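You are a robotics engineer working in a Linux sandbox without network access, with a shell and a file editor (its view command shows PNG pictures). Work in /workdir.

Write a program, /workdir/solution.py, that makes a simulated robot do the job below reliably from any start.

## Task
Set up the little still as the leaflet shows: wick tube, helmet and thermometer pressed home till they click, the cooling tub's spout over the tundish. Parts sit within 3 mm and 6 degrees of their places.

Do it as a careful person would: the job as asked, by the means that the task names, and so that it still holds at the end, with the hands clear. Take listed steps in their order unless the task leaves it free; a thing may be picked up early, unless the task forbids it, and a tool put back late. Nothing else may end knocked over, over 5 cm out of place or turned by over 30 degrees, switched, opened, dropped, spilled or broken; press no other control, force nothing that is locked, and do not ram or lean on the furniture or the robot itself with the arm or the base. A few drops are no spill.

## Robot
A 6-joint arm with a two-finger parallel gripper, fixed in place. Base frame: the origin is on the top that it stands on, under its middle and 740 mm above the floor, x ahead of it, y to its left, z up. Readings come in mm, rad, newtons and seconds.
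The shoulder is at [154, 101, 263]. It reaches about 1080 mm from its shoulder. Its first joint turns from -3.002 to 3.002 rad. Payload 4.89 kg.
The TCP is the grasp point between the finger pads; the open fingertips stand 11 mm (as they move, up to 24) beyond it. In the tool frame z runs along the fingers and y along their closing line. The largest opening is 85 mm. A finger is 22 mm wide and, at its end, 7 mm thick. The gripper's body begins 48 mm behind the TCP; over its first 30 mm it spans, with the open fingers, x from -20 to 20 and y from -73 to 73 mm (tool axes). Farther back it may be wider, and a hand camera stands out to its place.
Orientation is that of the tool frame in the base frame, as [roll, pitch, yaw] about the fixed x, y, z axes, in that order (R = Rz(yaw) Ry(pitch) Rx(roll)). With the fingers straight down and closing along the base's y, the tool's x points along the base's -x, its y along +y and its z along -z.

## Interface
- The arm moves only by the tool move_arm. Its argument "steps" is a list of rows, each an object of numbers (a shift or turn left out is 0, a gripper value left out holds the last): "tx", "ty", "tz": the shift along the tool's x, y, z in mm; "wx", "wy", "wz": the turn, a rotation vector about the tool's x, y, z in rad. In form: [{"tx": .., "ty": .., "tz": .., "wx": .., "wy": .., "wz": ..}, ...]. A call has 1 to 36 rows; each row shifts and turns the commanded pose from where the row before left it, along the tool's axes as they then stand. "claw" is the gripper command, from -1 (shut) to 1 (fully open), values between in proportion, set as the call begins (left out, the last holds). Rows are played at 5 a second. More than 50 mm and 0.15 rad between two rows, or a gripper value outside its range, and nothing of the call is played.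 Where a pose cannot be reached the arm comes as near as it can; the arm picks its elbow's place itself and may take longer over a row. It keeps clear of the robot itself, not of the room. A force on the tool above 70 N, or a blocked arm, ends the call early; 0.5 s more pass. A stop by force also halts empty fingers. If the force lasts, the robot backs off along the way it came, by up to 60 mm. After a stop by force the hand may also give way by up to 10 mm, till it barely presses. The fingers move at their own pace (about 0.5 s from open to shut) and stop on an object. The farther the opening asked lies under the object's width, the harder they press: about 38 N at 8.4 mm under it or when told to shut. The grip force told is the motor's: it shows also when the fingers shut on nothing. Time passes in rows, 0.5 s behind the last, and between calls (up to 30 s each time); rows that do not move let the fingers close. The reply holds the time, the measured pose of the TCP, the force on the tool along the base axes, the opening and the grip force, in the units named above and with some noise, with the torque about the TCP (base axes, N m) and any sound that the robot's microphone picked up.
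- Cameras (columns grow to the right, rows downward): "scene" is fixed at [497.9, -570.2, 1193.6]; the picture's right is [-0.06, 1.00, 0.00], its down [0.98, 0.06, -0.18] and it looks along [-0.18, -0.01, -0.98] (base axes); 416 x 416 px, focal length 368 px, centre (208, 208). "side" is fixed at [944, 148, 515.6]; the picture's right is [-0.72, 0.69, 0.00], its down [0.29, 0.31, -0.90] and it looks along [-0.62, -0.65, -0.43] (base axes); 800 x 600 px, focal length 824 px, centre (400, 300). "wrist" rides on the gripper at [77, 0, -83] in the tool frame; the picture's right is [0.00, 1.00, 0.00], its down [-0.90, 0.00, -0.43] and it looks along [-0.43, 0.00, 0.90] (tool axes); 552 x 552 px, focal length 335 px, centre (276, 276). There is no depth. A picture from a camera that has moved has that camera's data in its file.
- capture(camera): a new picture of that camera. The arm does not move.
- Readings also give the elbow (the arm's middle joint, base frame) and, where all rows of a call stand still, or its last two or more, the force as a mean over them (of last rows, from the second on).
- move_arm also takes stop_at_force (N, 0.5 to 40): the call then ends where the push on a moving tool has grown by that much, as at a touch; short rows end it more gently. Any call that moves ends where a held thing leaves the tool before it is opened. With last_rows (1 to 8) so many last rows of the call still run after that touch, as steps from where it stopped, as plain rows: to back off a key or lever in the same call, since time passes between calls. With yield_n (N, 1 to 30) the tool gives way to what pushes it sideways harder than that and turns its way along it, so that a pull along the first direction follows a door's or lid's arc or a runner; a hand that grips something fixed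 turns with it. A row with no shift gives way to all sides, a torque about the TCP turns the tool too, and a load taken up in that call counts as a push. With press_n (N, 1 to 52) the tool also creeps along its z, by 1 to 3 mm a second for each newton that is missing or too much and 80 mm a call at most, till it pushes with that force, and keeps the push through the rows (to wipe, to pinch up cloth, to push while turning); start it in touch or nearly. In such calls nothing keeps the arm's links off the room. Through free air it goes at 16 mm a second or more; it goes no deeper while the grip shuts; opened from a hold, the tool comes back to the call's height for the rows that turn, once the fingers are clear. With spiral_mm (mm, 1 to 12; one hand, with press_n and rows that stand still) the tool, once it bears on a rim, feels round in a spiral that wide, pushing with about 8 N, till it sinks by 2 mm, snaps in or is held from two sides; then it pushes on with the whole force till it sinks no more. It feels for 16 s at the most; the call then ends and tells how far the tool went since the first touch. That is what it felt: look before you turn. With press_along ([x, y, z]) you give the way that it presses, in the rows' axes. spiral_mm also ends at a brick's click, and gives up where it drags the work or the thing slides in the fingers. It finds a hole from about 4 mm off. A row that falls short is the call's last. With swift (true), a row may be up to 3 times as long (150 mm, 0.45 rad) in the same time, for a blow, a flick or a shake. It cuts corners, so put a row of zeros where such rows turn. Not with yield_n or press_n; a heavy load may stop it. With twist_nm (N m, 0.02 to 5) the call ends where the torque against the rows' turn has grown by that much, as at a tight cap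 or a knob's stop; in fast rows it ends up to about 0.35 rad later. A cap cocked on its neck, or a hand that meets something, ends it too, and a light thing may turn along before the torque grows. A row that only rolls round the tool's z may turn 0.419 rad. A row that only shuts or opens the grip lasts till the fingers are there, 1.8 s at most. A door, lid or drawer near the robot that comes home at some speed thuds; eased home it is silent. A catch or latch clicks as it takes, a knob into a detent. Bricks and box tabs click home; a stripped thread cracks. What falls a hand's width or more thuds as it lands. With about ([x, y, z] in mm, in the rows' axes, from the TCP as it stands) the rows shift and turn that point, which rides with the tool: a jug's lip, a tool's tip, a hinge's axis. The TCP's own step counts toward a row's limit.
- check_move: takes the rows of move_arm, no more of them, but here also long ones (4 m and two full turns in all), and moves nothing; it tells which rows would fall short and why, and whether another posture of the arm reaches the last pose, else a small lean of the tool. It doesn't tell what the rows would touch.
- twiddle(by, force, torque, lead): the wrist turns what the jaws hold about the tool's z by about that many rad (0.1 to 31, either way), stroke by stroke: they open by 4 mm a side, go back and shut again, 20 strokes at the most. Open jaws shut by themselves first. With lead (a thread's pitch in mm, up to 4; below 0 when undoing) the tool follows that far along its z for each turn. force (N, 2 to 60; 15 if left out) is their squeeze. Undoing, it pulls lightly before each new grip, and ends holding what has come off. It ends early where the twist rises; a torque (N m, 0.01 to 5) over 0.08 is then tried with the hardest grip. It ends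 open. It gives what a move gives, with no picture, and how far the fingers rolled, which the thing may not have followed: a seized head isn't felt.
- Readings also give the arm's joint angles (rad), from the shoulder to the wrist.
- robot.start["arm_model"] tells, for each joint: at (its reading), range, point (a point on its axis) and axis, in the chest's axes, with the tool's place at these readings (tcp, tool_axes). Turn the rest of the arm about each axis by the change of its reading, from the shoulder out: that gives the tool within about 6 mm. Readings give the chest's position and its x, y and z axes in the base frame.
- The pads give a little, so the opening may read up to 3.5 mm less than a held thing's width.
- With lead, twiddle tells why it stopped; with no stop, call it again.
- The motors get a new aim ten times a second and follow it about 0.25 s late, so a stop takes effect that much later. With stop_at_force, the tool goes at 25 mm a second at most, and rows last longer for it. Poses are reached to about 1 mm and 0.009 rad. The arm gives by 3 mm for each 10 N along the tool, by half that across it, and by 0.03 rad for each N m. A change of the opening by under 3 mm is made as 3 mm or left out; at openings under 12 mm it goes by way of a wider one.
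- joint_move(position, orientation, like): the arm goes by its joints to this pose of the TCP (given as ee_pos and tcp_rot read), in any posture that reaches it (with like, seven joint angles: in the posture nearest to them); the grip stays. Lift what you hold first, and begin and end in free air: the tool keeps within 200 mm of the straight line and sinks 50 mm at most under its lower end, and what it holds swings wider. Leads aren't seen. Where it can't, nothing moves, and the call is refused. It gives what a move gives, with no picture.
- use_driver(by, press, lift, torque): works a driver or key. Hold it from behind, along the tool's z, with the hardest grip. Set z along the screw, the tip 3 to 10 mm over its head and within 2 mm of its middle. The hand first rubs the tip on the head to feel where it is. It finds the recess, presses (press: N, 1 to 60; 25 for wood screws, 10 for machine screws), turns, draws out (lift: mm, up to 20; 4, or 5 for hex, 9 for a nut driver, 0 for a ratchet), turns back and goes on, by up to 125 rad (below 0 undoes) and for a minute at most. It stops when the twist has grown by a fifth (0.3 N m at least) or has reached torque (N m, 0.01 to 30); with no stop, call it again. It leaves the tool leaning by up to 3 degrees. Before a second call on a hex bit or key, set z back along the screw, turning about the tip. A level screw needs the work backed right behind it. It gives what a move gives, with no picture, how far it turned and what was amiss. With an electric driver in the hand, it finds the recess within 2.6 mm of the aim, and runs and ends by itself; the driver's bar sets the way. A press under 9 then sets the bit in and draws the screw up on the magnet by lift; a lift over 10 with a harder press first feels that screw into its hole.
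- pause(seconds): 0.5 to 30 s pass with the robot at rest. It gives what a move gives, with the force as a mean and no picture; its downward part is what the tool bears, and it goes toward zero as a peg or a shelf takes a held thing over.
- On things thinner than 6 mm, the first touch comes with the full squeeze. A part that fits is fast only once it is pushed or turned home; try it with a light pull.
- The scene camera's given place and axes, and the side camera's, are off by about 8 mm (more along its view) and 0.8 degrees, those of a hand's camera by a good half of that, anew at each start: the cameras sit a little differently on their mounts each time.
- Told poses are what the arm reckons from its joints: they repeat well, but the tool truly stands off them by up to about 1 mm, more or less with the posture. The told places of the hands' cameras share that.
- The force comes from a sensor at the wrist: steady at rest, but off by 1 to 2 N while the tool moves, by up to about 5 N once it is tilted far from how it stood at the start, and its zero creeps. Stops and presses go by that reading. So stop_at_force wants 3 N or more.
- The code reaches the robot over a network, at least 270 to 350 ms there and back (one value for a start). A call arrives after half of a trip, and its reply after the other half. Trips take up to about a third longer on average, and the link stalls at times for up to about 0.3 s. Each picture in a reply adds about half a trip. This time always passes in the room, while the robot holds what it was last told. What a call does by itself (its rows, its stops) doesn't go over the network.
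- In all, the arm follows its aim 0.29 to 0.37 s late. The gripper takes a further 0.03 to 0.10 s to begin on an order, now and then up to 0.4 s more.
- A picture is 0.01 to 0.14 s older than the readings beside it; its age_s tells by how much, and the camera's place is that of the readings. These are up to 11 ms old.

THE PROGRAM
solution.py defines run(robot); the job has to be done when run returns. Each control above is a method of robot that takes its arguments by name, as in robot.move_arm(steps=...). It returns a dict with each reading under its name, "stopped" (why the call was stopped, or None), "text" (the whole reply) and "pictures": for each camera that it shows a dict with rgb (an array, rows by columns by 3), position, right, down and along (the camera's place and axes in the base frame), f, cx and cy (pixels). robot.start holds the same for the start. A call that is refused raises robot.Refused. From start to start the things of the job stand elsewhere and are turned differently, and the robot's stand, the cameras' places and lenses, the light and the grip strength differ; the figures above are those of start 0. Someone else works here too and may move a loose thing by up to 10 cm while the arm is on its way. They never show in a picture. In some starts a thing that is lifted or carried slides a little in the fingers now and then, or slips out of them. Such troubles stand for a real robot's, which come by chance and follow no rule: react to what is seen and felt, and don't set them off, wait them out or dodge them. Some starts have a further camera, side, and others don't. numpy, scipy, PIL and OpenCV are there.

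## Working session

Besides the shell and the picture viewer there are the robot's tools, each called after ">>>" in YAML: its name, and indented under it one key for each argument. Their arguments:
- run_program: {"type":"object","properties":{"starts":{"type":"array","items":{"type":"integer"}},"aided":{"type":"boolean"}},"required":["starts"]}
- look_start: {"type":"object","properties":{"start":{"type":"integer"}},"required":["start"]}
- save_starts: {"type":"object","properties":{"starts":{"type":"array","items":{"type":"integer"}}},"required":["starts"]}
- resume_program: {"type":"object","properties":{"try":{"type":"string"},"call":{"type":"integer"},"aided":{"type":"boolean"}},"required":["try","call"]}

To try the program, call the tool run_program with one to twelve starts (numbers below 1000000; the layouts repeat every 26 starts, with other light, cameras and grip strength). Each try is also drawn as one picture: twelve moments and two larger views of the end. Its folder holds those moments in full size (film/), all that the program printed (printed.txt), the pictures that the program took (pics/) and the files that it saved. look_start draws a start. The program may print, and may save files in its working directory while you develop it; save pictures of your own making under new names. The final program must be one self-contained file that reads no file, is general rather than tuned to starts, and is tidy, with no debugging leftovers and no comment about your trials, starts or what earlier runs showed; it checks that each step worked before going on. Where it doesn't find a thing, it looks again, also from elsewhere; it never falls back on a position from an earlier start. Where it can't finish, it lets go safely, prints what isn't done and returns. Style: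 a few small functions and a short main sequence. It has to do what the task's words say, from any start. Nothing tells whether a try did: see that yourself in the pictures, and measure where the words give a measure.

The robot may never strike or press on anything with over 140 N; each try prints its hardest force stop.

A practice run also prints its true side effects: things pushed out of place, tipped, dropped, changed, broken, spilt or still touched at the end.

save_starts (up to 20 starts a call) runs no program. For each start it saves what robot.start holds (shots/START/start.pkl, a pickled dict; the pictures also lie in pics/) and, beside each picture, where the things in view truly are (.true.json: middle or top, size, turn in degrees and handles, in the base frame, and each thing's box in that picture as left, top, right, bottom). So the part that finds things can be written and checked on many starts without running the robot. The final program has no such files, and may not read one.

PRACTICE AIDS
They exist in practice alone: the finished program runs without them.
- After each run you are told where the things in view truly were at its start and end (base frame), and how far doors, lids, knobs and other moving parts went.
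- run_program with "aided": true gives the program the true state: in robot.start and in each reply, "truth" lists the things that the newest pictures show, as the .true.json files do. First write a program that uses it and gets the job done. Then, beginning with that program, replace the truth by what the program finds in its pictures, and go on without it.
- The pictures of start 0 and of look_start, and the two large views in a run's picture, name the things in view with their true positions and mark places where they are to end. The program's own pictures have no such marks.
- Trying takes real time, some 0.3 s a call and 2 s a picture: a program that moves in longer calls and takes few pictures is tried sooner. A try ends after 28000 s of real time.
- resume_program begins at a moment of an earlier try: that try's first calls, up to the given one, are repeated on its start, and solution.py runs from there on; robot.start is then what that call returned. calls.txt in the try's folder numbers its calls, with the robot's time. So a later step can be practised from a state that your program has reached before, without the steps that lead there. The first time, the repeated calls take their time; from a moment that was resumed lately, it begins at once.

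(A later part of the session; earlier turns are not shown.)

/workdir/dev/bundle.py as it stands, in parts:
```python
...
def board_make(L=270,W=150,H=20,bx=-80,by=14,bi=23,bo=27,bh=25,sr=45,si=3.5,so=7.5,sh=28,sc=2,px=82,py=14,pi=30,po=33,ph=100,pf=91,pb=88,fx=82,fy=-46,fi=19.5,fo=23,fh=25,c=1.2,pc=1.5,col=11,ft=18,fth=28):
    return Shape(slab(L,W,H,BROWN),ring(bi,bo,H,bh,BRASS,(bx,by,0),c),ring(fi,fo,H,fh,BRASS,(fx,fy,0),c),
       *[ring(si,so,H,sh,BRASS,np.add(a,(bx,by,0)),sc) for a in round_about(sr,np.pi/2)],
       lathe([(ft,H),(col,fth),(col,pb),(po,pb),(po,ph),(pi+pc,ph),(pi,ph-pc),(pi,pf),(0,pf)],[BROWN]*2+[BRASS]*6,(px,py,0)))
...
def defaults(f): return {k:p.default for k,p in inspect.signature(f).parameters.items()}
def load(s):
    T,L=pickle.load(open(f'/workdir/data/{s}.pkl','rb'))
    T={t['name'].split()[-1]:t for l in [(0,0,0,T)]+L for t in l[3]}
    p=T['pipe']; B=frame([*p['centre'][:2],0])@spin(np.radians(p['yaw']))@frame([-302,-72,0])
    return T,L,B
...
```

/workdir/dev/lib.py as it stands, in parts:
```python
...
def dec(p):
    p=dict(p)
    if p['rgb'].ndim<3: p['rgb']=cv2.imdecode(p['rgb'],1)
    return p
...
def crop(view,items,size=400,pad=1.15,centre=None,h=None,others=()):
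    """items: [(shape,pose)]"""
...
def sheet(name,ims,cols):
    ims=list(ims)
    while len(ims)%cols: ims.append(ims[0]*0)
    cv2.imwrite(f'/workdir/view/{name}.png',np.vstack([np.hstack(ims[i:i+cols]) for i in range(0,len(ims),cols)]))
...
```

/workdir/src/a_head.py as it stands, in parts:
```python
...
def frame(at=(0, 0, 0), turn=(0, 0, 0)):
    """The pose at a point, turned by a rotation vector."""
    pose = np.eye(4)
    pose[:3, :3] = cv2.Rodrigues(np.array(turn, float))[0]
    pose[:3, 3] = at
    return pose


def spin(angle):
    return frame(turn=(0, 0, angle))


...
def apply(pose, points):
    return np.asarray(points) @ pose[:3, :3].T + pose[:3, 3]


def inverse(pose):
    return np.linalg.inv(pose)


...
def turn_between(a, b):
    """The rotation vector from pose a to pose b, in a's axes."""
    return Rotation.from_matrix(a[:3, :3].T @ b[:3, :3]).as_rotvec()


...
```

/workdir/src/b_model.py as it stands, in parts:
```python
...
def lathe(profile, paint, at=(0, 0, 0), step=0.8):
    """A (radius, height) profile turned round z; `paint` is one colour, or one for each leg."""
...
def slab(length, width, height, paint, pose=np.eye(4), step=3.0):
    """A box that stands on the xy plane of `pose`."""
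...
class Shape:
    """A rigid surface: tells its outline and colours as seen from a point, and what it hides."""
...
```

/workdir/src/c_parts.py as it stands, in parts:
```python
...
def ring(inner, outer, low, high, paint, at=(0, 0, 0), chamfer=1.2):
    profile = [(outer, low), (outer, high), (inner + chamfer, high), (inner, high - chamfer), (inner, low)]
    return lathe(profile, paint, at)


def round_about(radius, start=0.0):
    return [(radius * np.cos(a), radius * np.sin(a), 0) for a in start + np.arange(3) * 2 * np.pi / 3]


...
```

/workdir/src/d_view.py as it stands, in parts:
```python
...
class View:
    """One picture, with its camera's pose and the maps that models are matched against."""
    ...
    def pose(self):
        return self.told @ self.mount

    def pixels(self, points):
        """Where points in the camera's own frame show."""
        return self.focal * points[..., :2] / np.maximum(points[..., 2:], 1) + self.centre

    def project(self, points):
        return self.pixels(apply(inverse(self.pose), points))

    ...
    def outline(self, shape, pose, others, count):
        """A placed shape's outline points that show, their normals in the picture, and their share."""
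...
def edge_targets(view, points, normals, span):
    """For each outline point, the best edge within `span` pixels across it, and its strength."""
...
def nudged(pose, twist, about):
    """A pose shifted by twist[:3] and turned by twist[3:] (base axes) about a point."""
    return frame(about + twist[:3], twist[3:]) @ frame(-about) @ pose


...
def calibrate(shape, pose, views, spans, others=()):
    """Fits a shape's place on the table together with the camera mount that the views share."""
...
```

View /workdir/start0/pics/000_side.png

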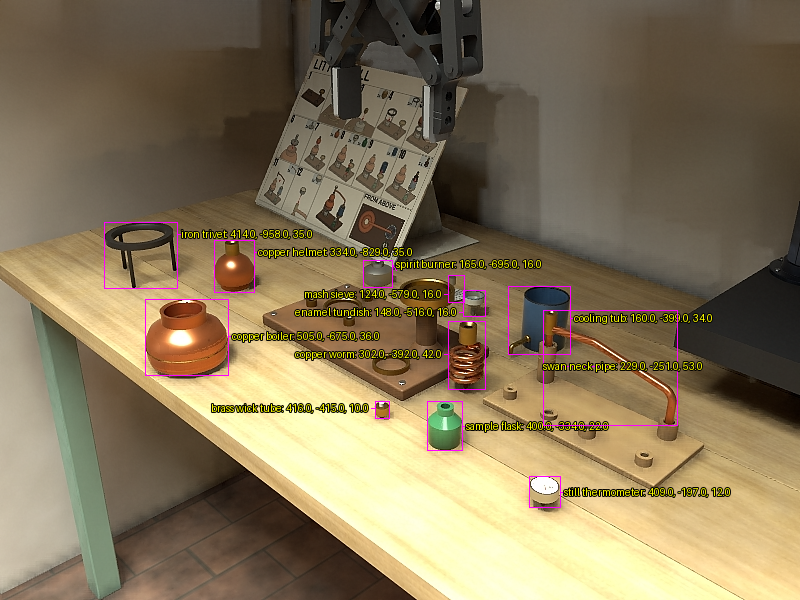

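View /workdir/view/leaf.png

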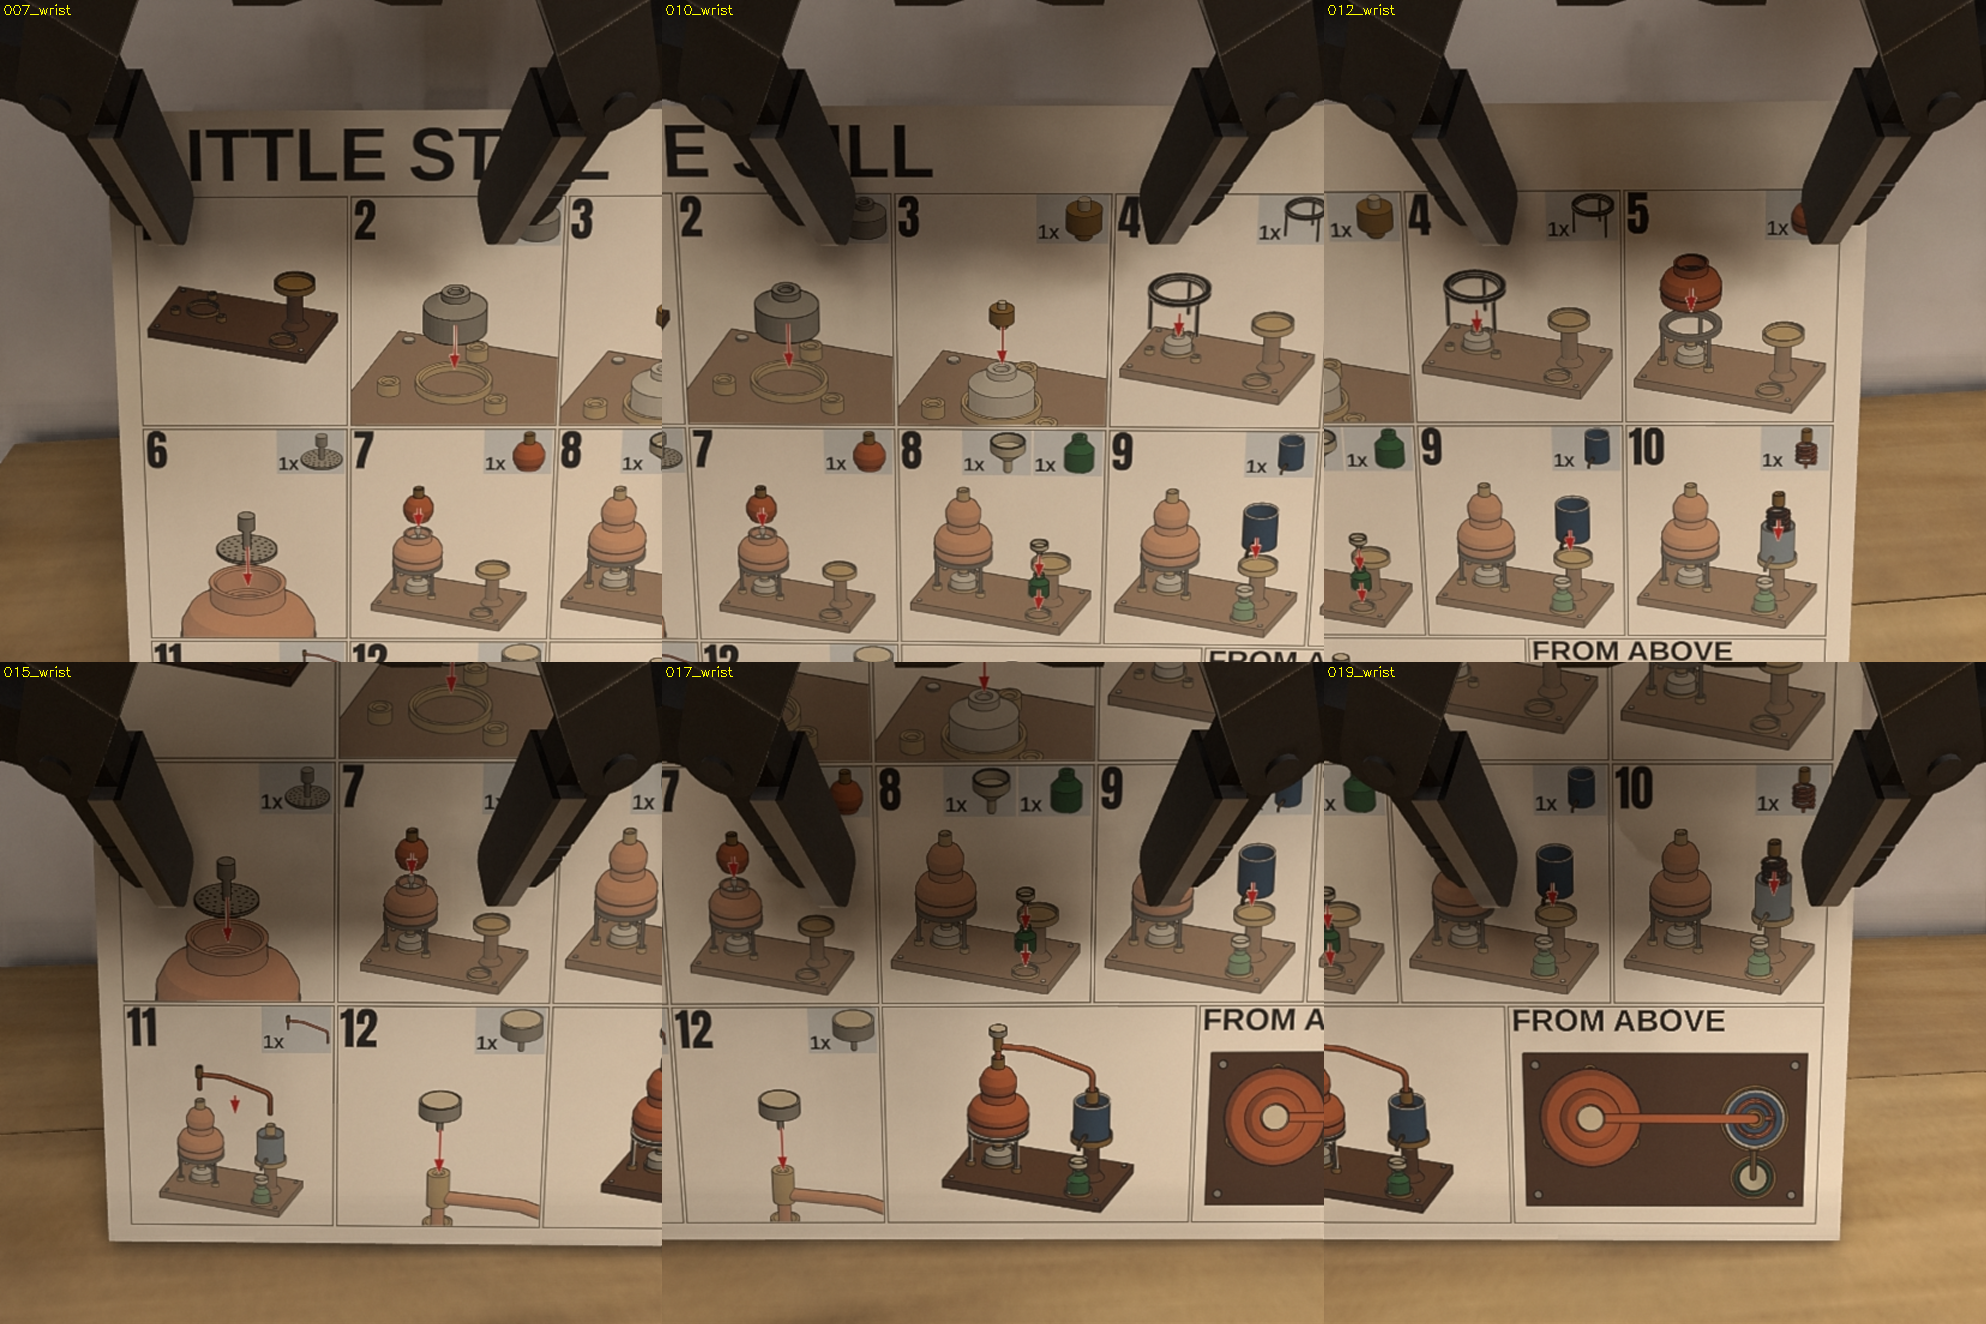

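```bash
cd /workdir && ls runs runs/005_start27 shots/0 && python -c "
import json;d=json.load(open([f for f in __import__('glob').glob('shots/0/**/*scene*.true.json',recursive=True)][0]));print(json.dumps(d)[:3500])"; cat dev/geo1.py
```

```text
runs:
003_start27
004_start27
005_start27
006_start12
007_start12
008_start12
009_start56
009_start60
010_start19
010_start21
010_start23
010_start33
010_start35
010_start55
010_start57
010_start59
010_start62
010_start66
010_start68
010_start74

runs/005_start27:
calls.txt
film.png
log.pkl
printed.txt
solution.py

shots/0:
pics
start.pkl
{"time_s": 0.0, "things": [{"name": "spirit burner", "centre": [165.0, -695.0, 16.0], "size": [44.0, 44.0, 31.0], "yaw": -86.0, "tilt": 0, "foot_top_z": [0.0, 31.0], "box": [168, 163, 182, 178]}, {"name": "iron trivet", "centre": [414.0, -958.0, 35.0], "size": [100.0, 98.0, 70.0], "yaw": 72.0, "tilt": 0, "foot_top_z": [0.0, 70.0], "box": [65, 223, 99, 256]}, {"name": "copper boiler", "centre": [505.0, -675.0, 36.0], "size": [98.0, 98.0, 72.0], "yaw": 0.0, "tilt": 0, "foot_top_z": [0.0, 72.0], "box": [157, 259, 189, 291]}, {"name": "mash sieve", "centre": [124.0, -579.0, 16.0], "size": [44.0, 44.0, 31.0], "yaw": -174.0, "tilt": 0, "foot_top_z": [0.0, 31.0], "box": [204, 155, 217, 168]}, {"name": "sample flask", "centre": [400.0, -334.0, 22.0], "size": [36.0, 36.0, 44.0], "yaw": 27.0, "tilt": 0, "foot_top_z": [0.0, 44.0], "box": [276, 241, 288, 253]}, {"name": "enamel tundish", "centre": [148.0, -516.0, 16.0], "size": [30.0, 30.0, 31.0], "yaw": -56.0, "tilt": 0, "foot_top_z": [0.0, 31.0], "box": [224, 162, 234, 172]}, {"name": "cooling tub", "centre": [160.0, -399.0, 34.0], "size": [58.0, 92.0, 68.0], "yaw": 84.0, "tilt": 0, "foot_top_z": [0.0, 68.0], "box": [255, 156, 276, 188]}, {"name": "copper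 worm", "centre": [302.0, -392.0, 42.0], "size": [42.0, 42.0, 84.0], "yaw": 174.0, "tilt": 0, "foot_top_z": [0.0, 84.0], "box": [259, 208, 273, 222]}, {"name": "swan neck pipe", "centre": [229.0, -251.0, 53.0], "size": [174.0, 15.0, 89.0], "yaw": 90.0, "tilt": 0, "foot_top_z": [8.0, 97.0], "box": [285, 188, 338, 199]}, {"name": "brass wick tube", "centre": [416.0, -415.0, 10.0], "size": [16.0, 16.0, 19.0], "yaw": -153.0, "tilt": 0, "foot_top_z": [0.0, 19.0]}, {"name": "copper helmet", "centre": [334.0, -829.0, 35.0], "size": [59.0, 59.0, 70.0], "yaw": -73.0, "tilt": 0, "foot_top_z": [0.0, 70.0], "box": [119, 208, 139, 227]}, {"name": "still thermometer", "centre": [409.0, -197.0, 12.0], "size": [28.0, 28.0, 24.0], "yaw": -168.0, "tilt": 0, "foot_top_z": [0.0, 24.0], "box": [320, 248, 330, 257]}]}
exec(open('/workdir/dev/lib.py').read())
L=pickle.load(open('dev/geo12.pkl','rb'))
T={t['name'].split()[-1]:t for t in json.load(open('shots/12/pics/000_scene.true.json'))['things']}
F6=np.diag([1,1,1,.03,.03,.03])
mount=np.eye(4)
def truepose(n):
    t=T[n]; y=np.radians(t['yaw']); P=frame([*t['centre'][:2],t['foot_top_z'][0]])@spin(y)
    if n=='tub': P=P@frame([0,17,0])@spin(-np.pi/2)
    if n=='pipe': P=P@frame([-79.5,0,0])
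    return P
S={n:globals()[(n if n!='tube' else 'wick')+'_shape']() for n in 'burner tube boiler sieve helmet flask tundish tub worm thermometer trivet pipe'.split()}
held={n:inverse(toolof([l[3] for l in L if l[0]==n+'_grip'][0]))@truepose(n) for n in S}
V={n:[(View(dec(l[2]),mount),toolof(l[3])) for l in L if l[0]==n+'_show'] for n in S}
# side camera offset from the flask / burner
for n in ('boiler','flask'):
    v,t=V[n][2]; P0=t@held[n]; P=fit(S[n],P0,[v],F6[:3],spans=(40,30,20,15,10,6,4,2,1))
    d=P[:3,3]-P0[:3,3]; print(n,d); mount[:3,3]-=v.told[:3,:3].T@d
if __name__=='__main__':
  ims=[]
  for n in S:
    for i in ((3,2) if n in('tub','pipe','worm') else (0,2) if n!='trivet' else (0,1)):
        v,t=V[n][i]; P0=t@held[n]
        P=fit(S[n],P0,[v],F6[:3],spans=(8,6,4)); P=fit(S[n],P,[v],F6,spans=(6,4,3,2,2,1.5,1.5))
        print(n,i,(inverse(P0)@P)[:3,3].round(1),np.degrees(turn_between(P0,P)).round(1))
        ims.append(label(crop(v,[(S[n],P)],size=470,pad=.95),n))
  sheet('g1',ims[:12],4); sheet('g2',ims[12:],4)
```

```bash
cd /workdir && cat > dev/b2.py <<'EOF'
exec(open('/workdir/dev/bundle.py').read().split("if __name__")[0])
L=pickle.load(open('dev/geo12.pkl','rb'))
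print([(l[0],l[1]) for l in L][:20])
V=[View(dec(l[2]),None,85) for l in L if l[0]=='board' and l[1]=='wrist']
print(len(V))
par=defaults(board_make); par.update(bx=-73,by=13,px=88.5,py=13,fx=88,fy=-47,sr=45.5,fi=19.7,fo=23.1,fh=24.8,pi=30.1,po=32.9,pf=93,pb=89,pc=1.8,col=13,fth=30)
T={t['name'].split()[-1]:t for t in json.load(open('shots/12/pics/000_scene.true.json'))['things']}
p=T['pipe']; B=frame([*p['centre'][:2],0])@spin(np.radians(p['yaw']))@frame([-302,-72,0])
sh=board_make(**par)
print(B[:3,3])
B,m=calibrate(sh,B,V,(12,12,8,8,6,4,3,2,2,1.5))
print(B[:3,3],m[:3,3].round(1),np.degrees(turn_between(np.eye(4),m)).round(2))
pickle.dump((par,B,m),open('dev/b12.pkl','wb'))
sheet('g1',[crop(v,[(sh,B)],size=660,centre=(276,276),h=276) for v in V[:6]],3)
EOF
python dev/b2.py
```

```text
[('board', 'wrist'), ('board', 'wrist'), ('board', 'wrist'), ('board', 'wrist'), ('board', 'wrist'), ('board', 'wrist'), ('board', 'wrist'), ('rack', 'wrist'), ('rack', 'wrist'), ('burner_pre', 'wrist'), ('burner_grip', 'wrist'), ('burner_held', 'wrist'), ('burner_show', 'side'), ('burner_show', 'side'), ('burner_show', 'side'), ('burner_show', 'side'), ('tube_pre', 'wrist'), ('tube_grip', 'wrist'), ('tube_held', 'wrist'), ('tube_show', 'side')]
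7
[ 302. -503.    0.]
[ 304.0048952  -508.28371184    0.        ] [-1.3  1.4 -5.6] [-0.58  0.2   0.92]
```

View /workdir/view/g1.png

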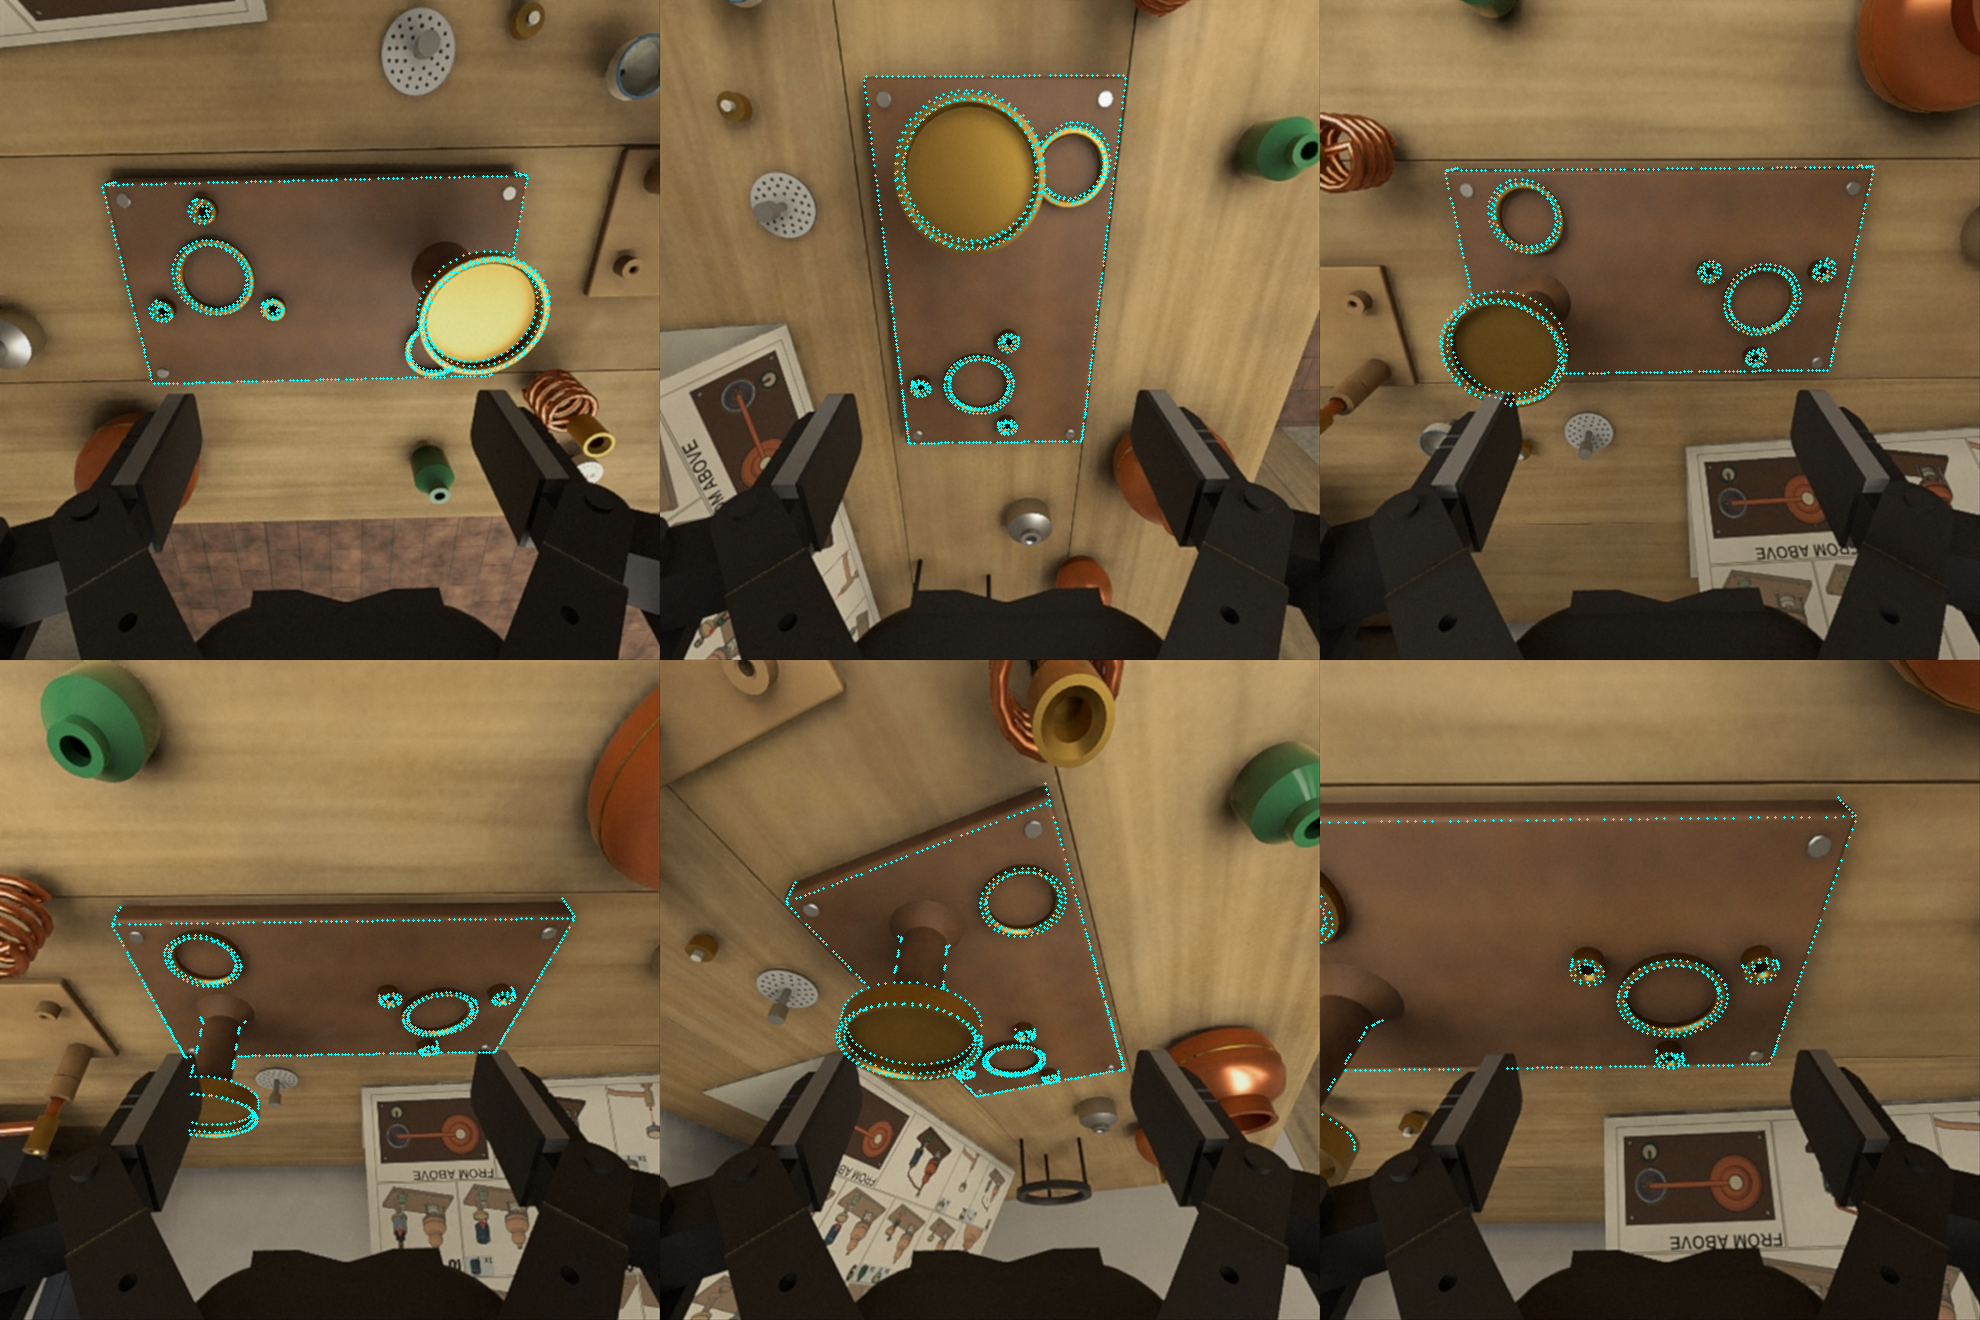

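```bash
cd /workdir && cat > dev/bundle.py <<'EOF'
exec(open('/workdir/dev/lib.py').read())
from scipy.spatial import cKDTree
import inspect
def defaults(f): return {k:p.default for k,p in inspect.signature(f).parameters.items()}
def tune(make,par,obs,free,spans=(2,1.5,1,1),mounts=False,count=1200,prior=0.5):
    """obs: list of [pose, views, freedoms]; poses (and mounts) refitted jointly"""
    par=dict(par); n=len(free)
    for span in spans:
        jit={k:v+1e-2*np.sin(i*7.1+1) for i,(k,v) in enumerate(par.items())}
        sh=make(**jit); alt=[]
        for k in free:
            s2=make(**{**jit,k:jit[k]+1e-4}); alt.append((s2.at,None if len(s2.at)==len(sh.at) else cKDTree(s2.at)))
        own=cKDTree(sh.at)
        H=np.eye(n)*prior; g=np.zeros(n); res=[]; back=[]
        for o in obs:
            Js=[];Rs=[];Ws=[]; about=apply(o[0],sh.middle)
            for v in o[1]:
                pts,nrm,_=v.outline(sh,o[0],o[3] if len(o)>3 and isinstance(o[3],list) else (),count)
                if len(pts)<20: continue
                tg,w=edge_targets(v,pts,nrm,span); u=v.project(pts); r=np.sum((u-tg)*nrm,1); loc=apply(inverse(o[0]),pts)
                J=[]; i0=own.query(loc)[1]
                for at,tr in alt:
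                    if tr is None: q=at[i0]
                    else: d,i=tr.query(loc); q=at[i]
                    q=np.where((np.linalg.norm(q-loc,axis=1)<1e-2)[:,None],q,loc)
                    J.append(np.sum((v.project(apply(o[0],q))-u)*nrm,1)/1e-4)
                for tw in o[2]: J.append(np.sum((v.project(apply(nudged(np.eye(4),tw*1e-3,about),pts))-u)*nrm,1)/1e-3)
                if mounts:
                    for e in np.eye(6)*1e-3: J.append(np.sum((v.pixels(apply(inverse(v.pose@frame(e[:3],e[3:]/300)),pts))-u)*nrm,1)/1e-3)
                Js.append(np.array(J).T);Rs.append(r);Ws.append(w/(1+(r/(span/2))**2))
            if not Js: back.append(None); continue
            J=np.vstack(Js);r=np.concatenate(Rs);w=np.concatenate(Ws); res.append(r[w>.2])
            A=(J.T*w)@J; b=(J.T*w)@r; Ai=np.linalg.inv(A[n:,n:]+np.eye(len(A)-n)*.1); K=A[:n,n:]@Ai
            H+=A[:n,:n]-K@A[n:,:n]; g+=b[:n]-K@b[n:]; back.append((Ai,A[n:,:n],b[n:],about))
        st=-np.linalg.solve(H,g)
        for o,bk in zip(obs,back):
            if bk is None: continue
            e=-bk[0]@(bk[2]+bk[1]@st); k=len(o[2]); o[0]=nudged(o[0],e[:k]@o[2],bk[3])
            if mounts:
                m=o[1][0].mount@frame(e[k:k+3],e[k+3:]/300)
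                for v in o[1]: v.mount=m
        for k,d in zip(free,st): par[k]=jit[k]+d
    print({k:round(float(par[k]),2) for k in free},'rms',np.concatenate(res).std().round(3),flush=True)
    return par
def load(s):
    T,L=pickle.load(open(f'/workdir/data/{s}.pkl','rb'))
    T={t['name'].split()[-1]:t for l in [(0,0,0,T)]+L for t in l[3]}
    p=T['pipe']; B=frame([*p['centre'][:2],0])@spin(np.radians(p['yaw']))@frame([-302,-72,0])
    return T,L,B
def board_make(L=270,W=150,H=20,bx=-73,by=13,bi=23,bo=27,bh=25,sr=45.5,si=3.5,so=7.5,sh=28,sc=2,px=88.5,py=13,pi=30.1,po=32.9,ph=100,pf=93,pb=89,fx=88,fy=-47,fi=19.7,fo=23.1,fh=24.8,c=1.2,pc=1.8,col=13,ft=20,fth=30,sx=124,sy=64,scr=4.3,sch=21):
    return Shape(slab(L,W,H,BROWN),ring(bi,bo,H,bh,BRASS,(bx,by,0),c),ring(fi,fo,H,fh,BRASS,(fx,fy,0),c),
       *[ring(si,so,H,sh,BRASS,np.add(a,(bx,by,0)),sc) for a in round_about(sr,np.pi/2)],
       *[lathe([(scr,H),(scr,sch),(0,sch)],PALE,(i*sx,j*sy,0)) for i in(1,-1) for j in(1,-1)],
       lathe([(ft,H),(col,fth),(col,pb),(po,pb),(po,ph),(pi+pc,ph),(pi,ph-pc),(pi,pf),(0,pf)],[BROWN]*2+[BRASS]*6,(px,py,0)))
EOF
cat > dev/b3.py <<'EOF'
exec(open('/workdir/dev/bundle.py').read())
L=pickle.load(open('dev/geo12.pkl','rb'))
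_,B,m=pickle.load(open('dev/b12.pkl','rb'))
V=[View(dec(l[2]),m,85) for l in L if l[0]=='board' and l[1]=='wrist']
par=defaults(board_make)
D=[[B,V,ON_TABLE]]
def show(): print(D[0][0][:3,3].round(1),V[0].mount[:3,3].round(1),np.degrees(turn_between(np.eye(4),V[0].mount)).round(2))
par=tune(board_make,par,D,'H bx by bh sh px py ph fx fy fh sx sy sch L W'.split(),spans=(5,4,3,3,2,2,2),mounts=True); show()
par=tune(board_make,par,D,'H bx by bh sh px py ph fx fy fh sx sy sch L W pf pb sr'.split(),spans=(2,2,1.5,1.5),mounts=True); show()
par=tune(board_make,par,D,list(par),spans=(1.5,1,1),mounts=True); show()
pickle.dump((par,D[0][0],V[0].mount),open('dev/b12b.pkl','wb'))
sh=board_make(**par); B=D[0][0]
ims=[]
for i,p,h in ((1,(88,0,70),100),(4,(88,0,60),130),(5,(-73,13,20),90),(0,(-73,13,20),80),(3,(88,-30,40),90),(6,(0,0,50),200)):
    ims.append(crop(V[i],[(sh,B)],size=660,centre=V[i].project(apply(B,p)),h=h))
sheet('g1',ims,3)
EOF
time python dev/b3.py
```

```text
{'H': 16.9, 'bx': -72.44, 'by': 13.17, 'bh': 23.2, 'sh': 26.79, 'px': 87.82, 'py': 13.36, 'ph': 100.06, 'fx': 87.59, 'fy': -47.49, 'fh': 22.3, 'sx': 125.17, 'sy': 65.16, 'sch': 19.59, 'L': 273.46, 'W': 153.19} rms 0.707
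[ 303.5 -507.9    0. ] [-2.8  2.9 -6.6] [-0.04  0.44  0.66]
{'H': 16.14, 'bx': -72.49, 'by': 13.03, 'bh': 22.97, 'sh': 26.26, 'px': 87.89, 'py': 13.18, 'ph': 99.61, 'fx': 87.42, 'fy': -47.68, 'fh': 21.53, 'sx': 125.29, 'sy': 65.32, 'sch': 18.98, 'L': 273.82, 'W': 153.17, 'pf': 92.55, 'pb': 88.5, 'sr': 45.9} rms 0.551
[ 303.3 -507.9    0. ] [-2.9  2.8 -6.3] [0.01 0.46 0.66]
{'L': 273.9, 'W': 153.11, 'H': 15.63, 'bx': -72.48, 'by': 12.87, 'bi': 22.6, 'bo': 26.89, 'bh': 22.67, 'sr': 45.91, 'si': 3.42, 'so': 7.83, 'sh': 25.79, 'sc': 1.58, 'px': 87.71, 'py': 13.08, 'pi': 30.08, 'po': 33.26, 'ph': 99.18, 'pf': 92.16, 'pb': 88.46, 'fx': 87.37, 'fy': -47.75, 'fi': 19.72, 'fo': 23.13, 'fh': 21.06, 'c': 1.29, 'pc': 1.64, 'col': 12.95, 'ft': 20.63, 'fth': 29.41, 'sx': 125.34, 'sy': 65.38, 'scr': 4.28, 'sch': 18.55} rms 0.397
[ 303.2 -507.9    0. ] [-3.   2.6 -6.1] [0.03 0.49 0.62]
real	0m29.557s
user	0m30.060s
sys	0m1.055s
```

View /workdir/view/g1.png

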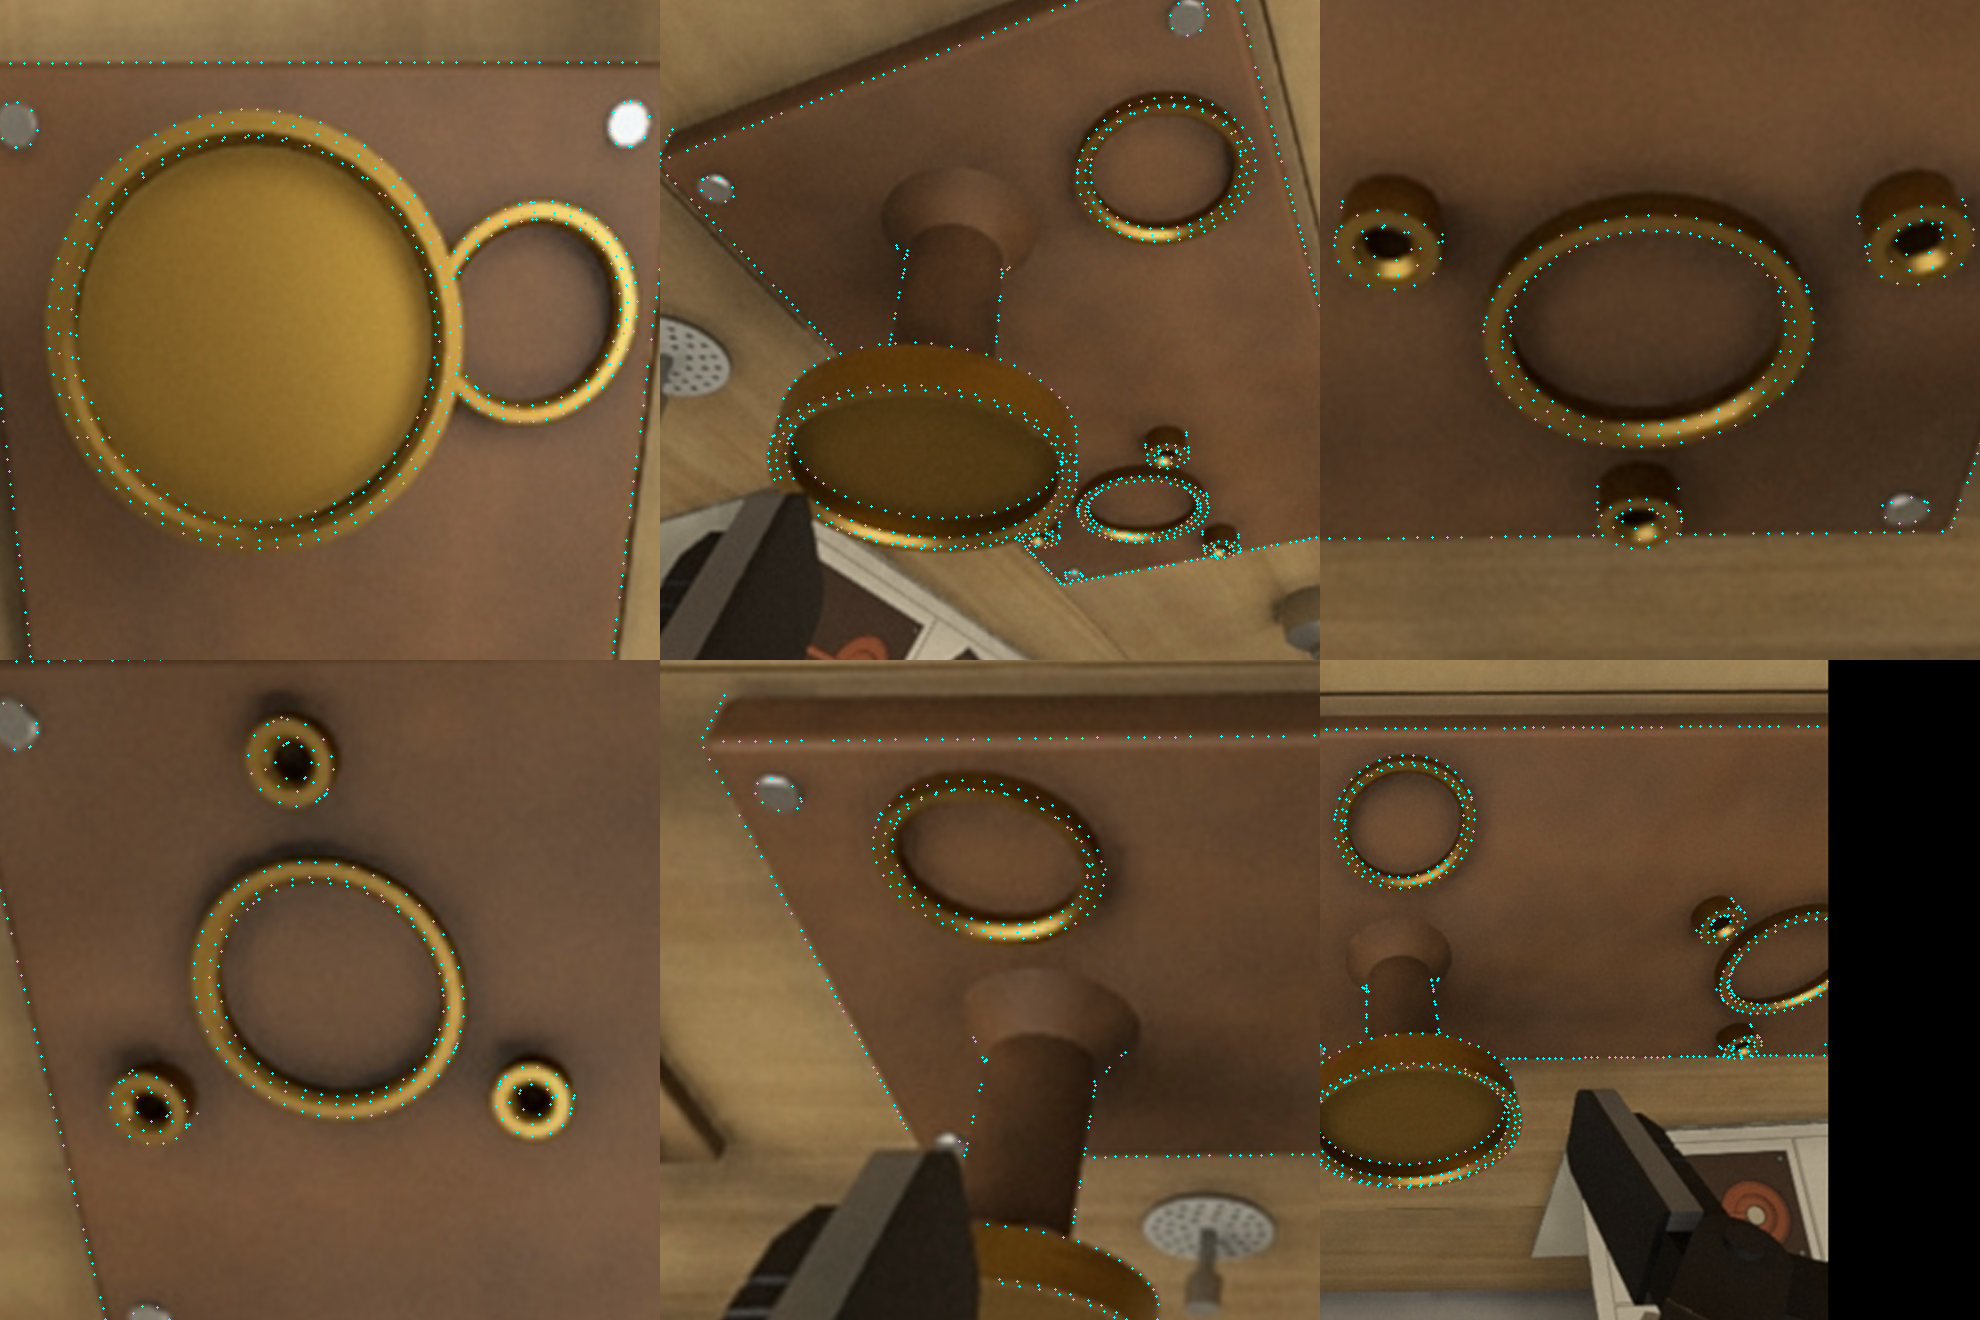

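```bash
cd /workdir
cat > dev/r1.py <<'EOF'
exec(open('/workdir/dev/bundle.py').read())
L=pickle.load(open('dev/geo12.pkl','rb'))
ims=[cv2.resize(dec(l[2])['rgb'][...,::-1],(660,660)) for l in L if l[0]=='rack']
ims.append(cv2.resize(dec([l for l in L if l[0]=='pipe_pre'][0][2])['rgb'][...,::-1],(660,660)))
for s in (55,19,62):
    T,LL,B=load(s); ims.append(cv2.resize(dec(LL[0][1])['rgb'][...,::-1],(660,660))); print(T.get('leaflet'))
sheet('g1',ims,3)
S=pickle.load(open('shots/0/start.pkl','rb')); print(S.keys()); print(S['arm_model']); print(S['text'])
EOF
python dev/r1.py
```

```text
{'name': 'leaflet', 'centre': [2.0, -801.0, 133.0], 'size': [420.0, 193.0, 265.0], 'yaw': 85.0, 'tilt': 0, 'foot_top_z': [0.0, 265.0]}
{'name': 'leaflet', 'centre': [405.0, 761.0, 133.0], 'size': [420.0, 193.0, 265.0], 'yaw': -91.0, 'tilt': 0, 'foot_top_z': [0.0, 265.0]}
{'name': 'leaflet', 'centre': [14.0, -748.0, 133.0], 'size': [420.0, 193.0, 265.0], 'yaw': 91.0, 'tilt': 0, 'foot_top_z': [0.0, 265.0]}
dict_keys(['stopped', 'text', 'time', 'ee_pos', 'tcp_rot', 'wrist_force', 'torque', 'gripper_width', 'grip_force', 'joint angles', 'elbow', 'chest position', 'chest axes', 'pictures', 'arm_model'])
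{'at': [-0.74944, 0.11467, 0.0, 1.61129, 1.72561, 1.57045, -0.74787], 'range': [[-2.96706, 2.96706], [-1.65806, 1.95477], [0.0, 0.0], [0.03491, 2.86234], [-1.15192, 4.76475], [-2.96706, 2.96706], [-3.05433, 3.05433]], 'point': [[60.0, 0.0, 0.0], [154.0, 101.0, 0.0], [154.0, 101.0, 0.0], [100.4, -28.0, 422.2], [383.9, -291.8, 361.6], [470.4, -198.8, 361.6], [543.6, -266.9, 261.6]], 'axis': [[0.0, 0.0, 1.0], [0.6812, 0.7321, 0.0], [0.0, 0.0, 0.0], [0.6812, 0.7321, 0.0], [-0.6812, -0.7321, 0.0], [-0.7321, 0.6812, 0.0004], [-0.0001, 0.0005, -1.0]], 'slides': [False, False, False, False, False, False, False], 'tcp': [543.6, -266.8, 119.6], 'tool_axes': [[-1.0, 0.0016, 0.0001], [0.0016, 1.0, 0.0005], [-0.0001, 0.0005, -1.0]]}
time: 0.0
ee_pos: [542.8, -266.6, 382.6]
tcp_rot: [3.142, 0.0, 3.141]
wrist_force: [0.0, 0.0, 0.0]
torque: [0.0, 0.0, 0.0]
gripper_width: 85.1
grip_force: 0.0
joint angles: [-0.749, 0.115, 0.0, 1.611, 1.726, 1.571, -0.747]
elbow: [100.1, -27.9, 684.9]
chest position: [-0.7, -0.3, 262.9]
chest axes: [[1.0, 0.0012, 0.0], [-0.0012, 1.0, 0.0], [0.0, 0.0, 1.0]]
```

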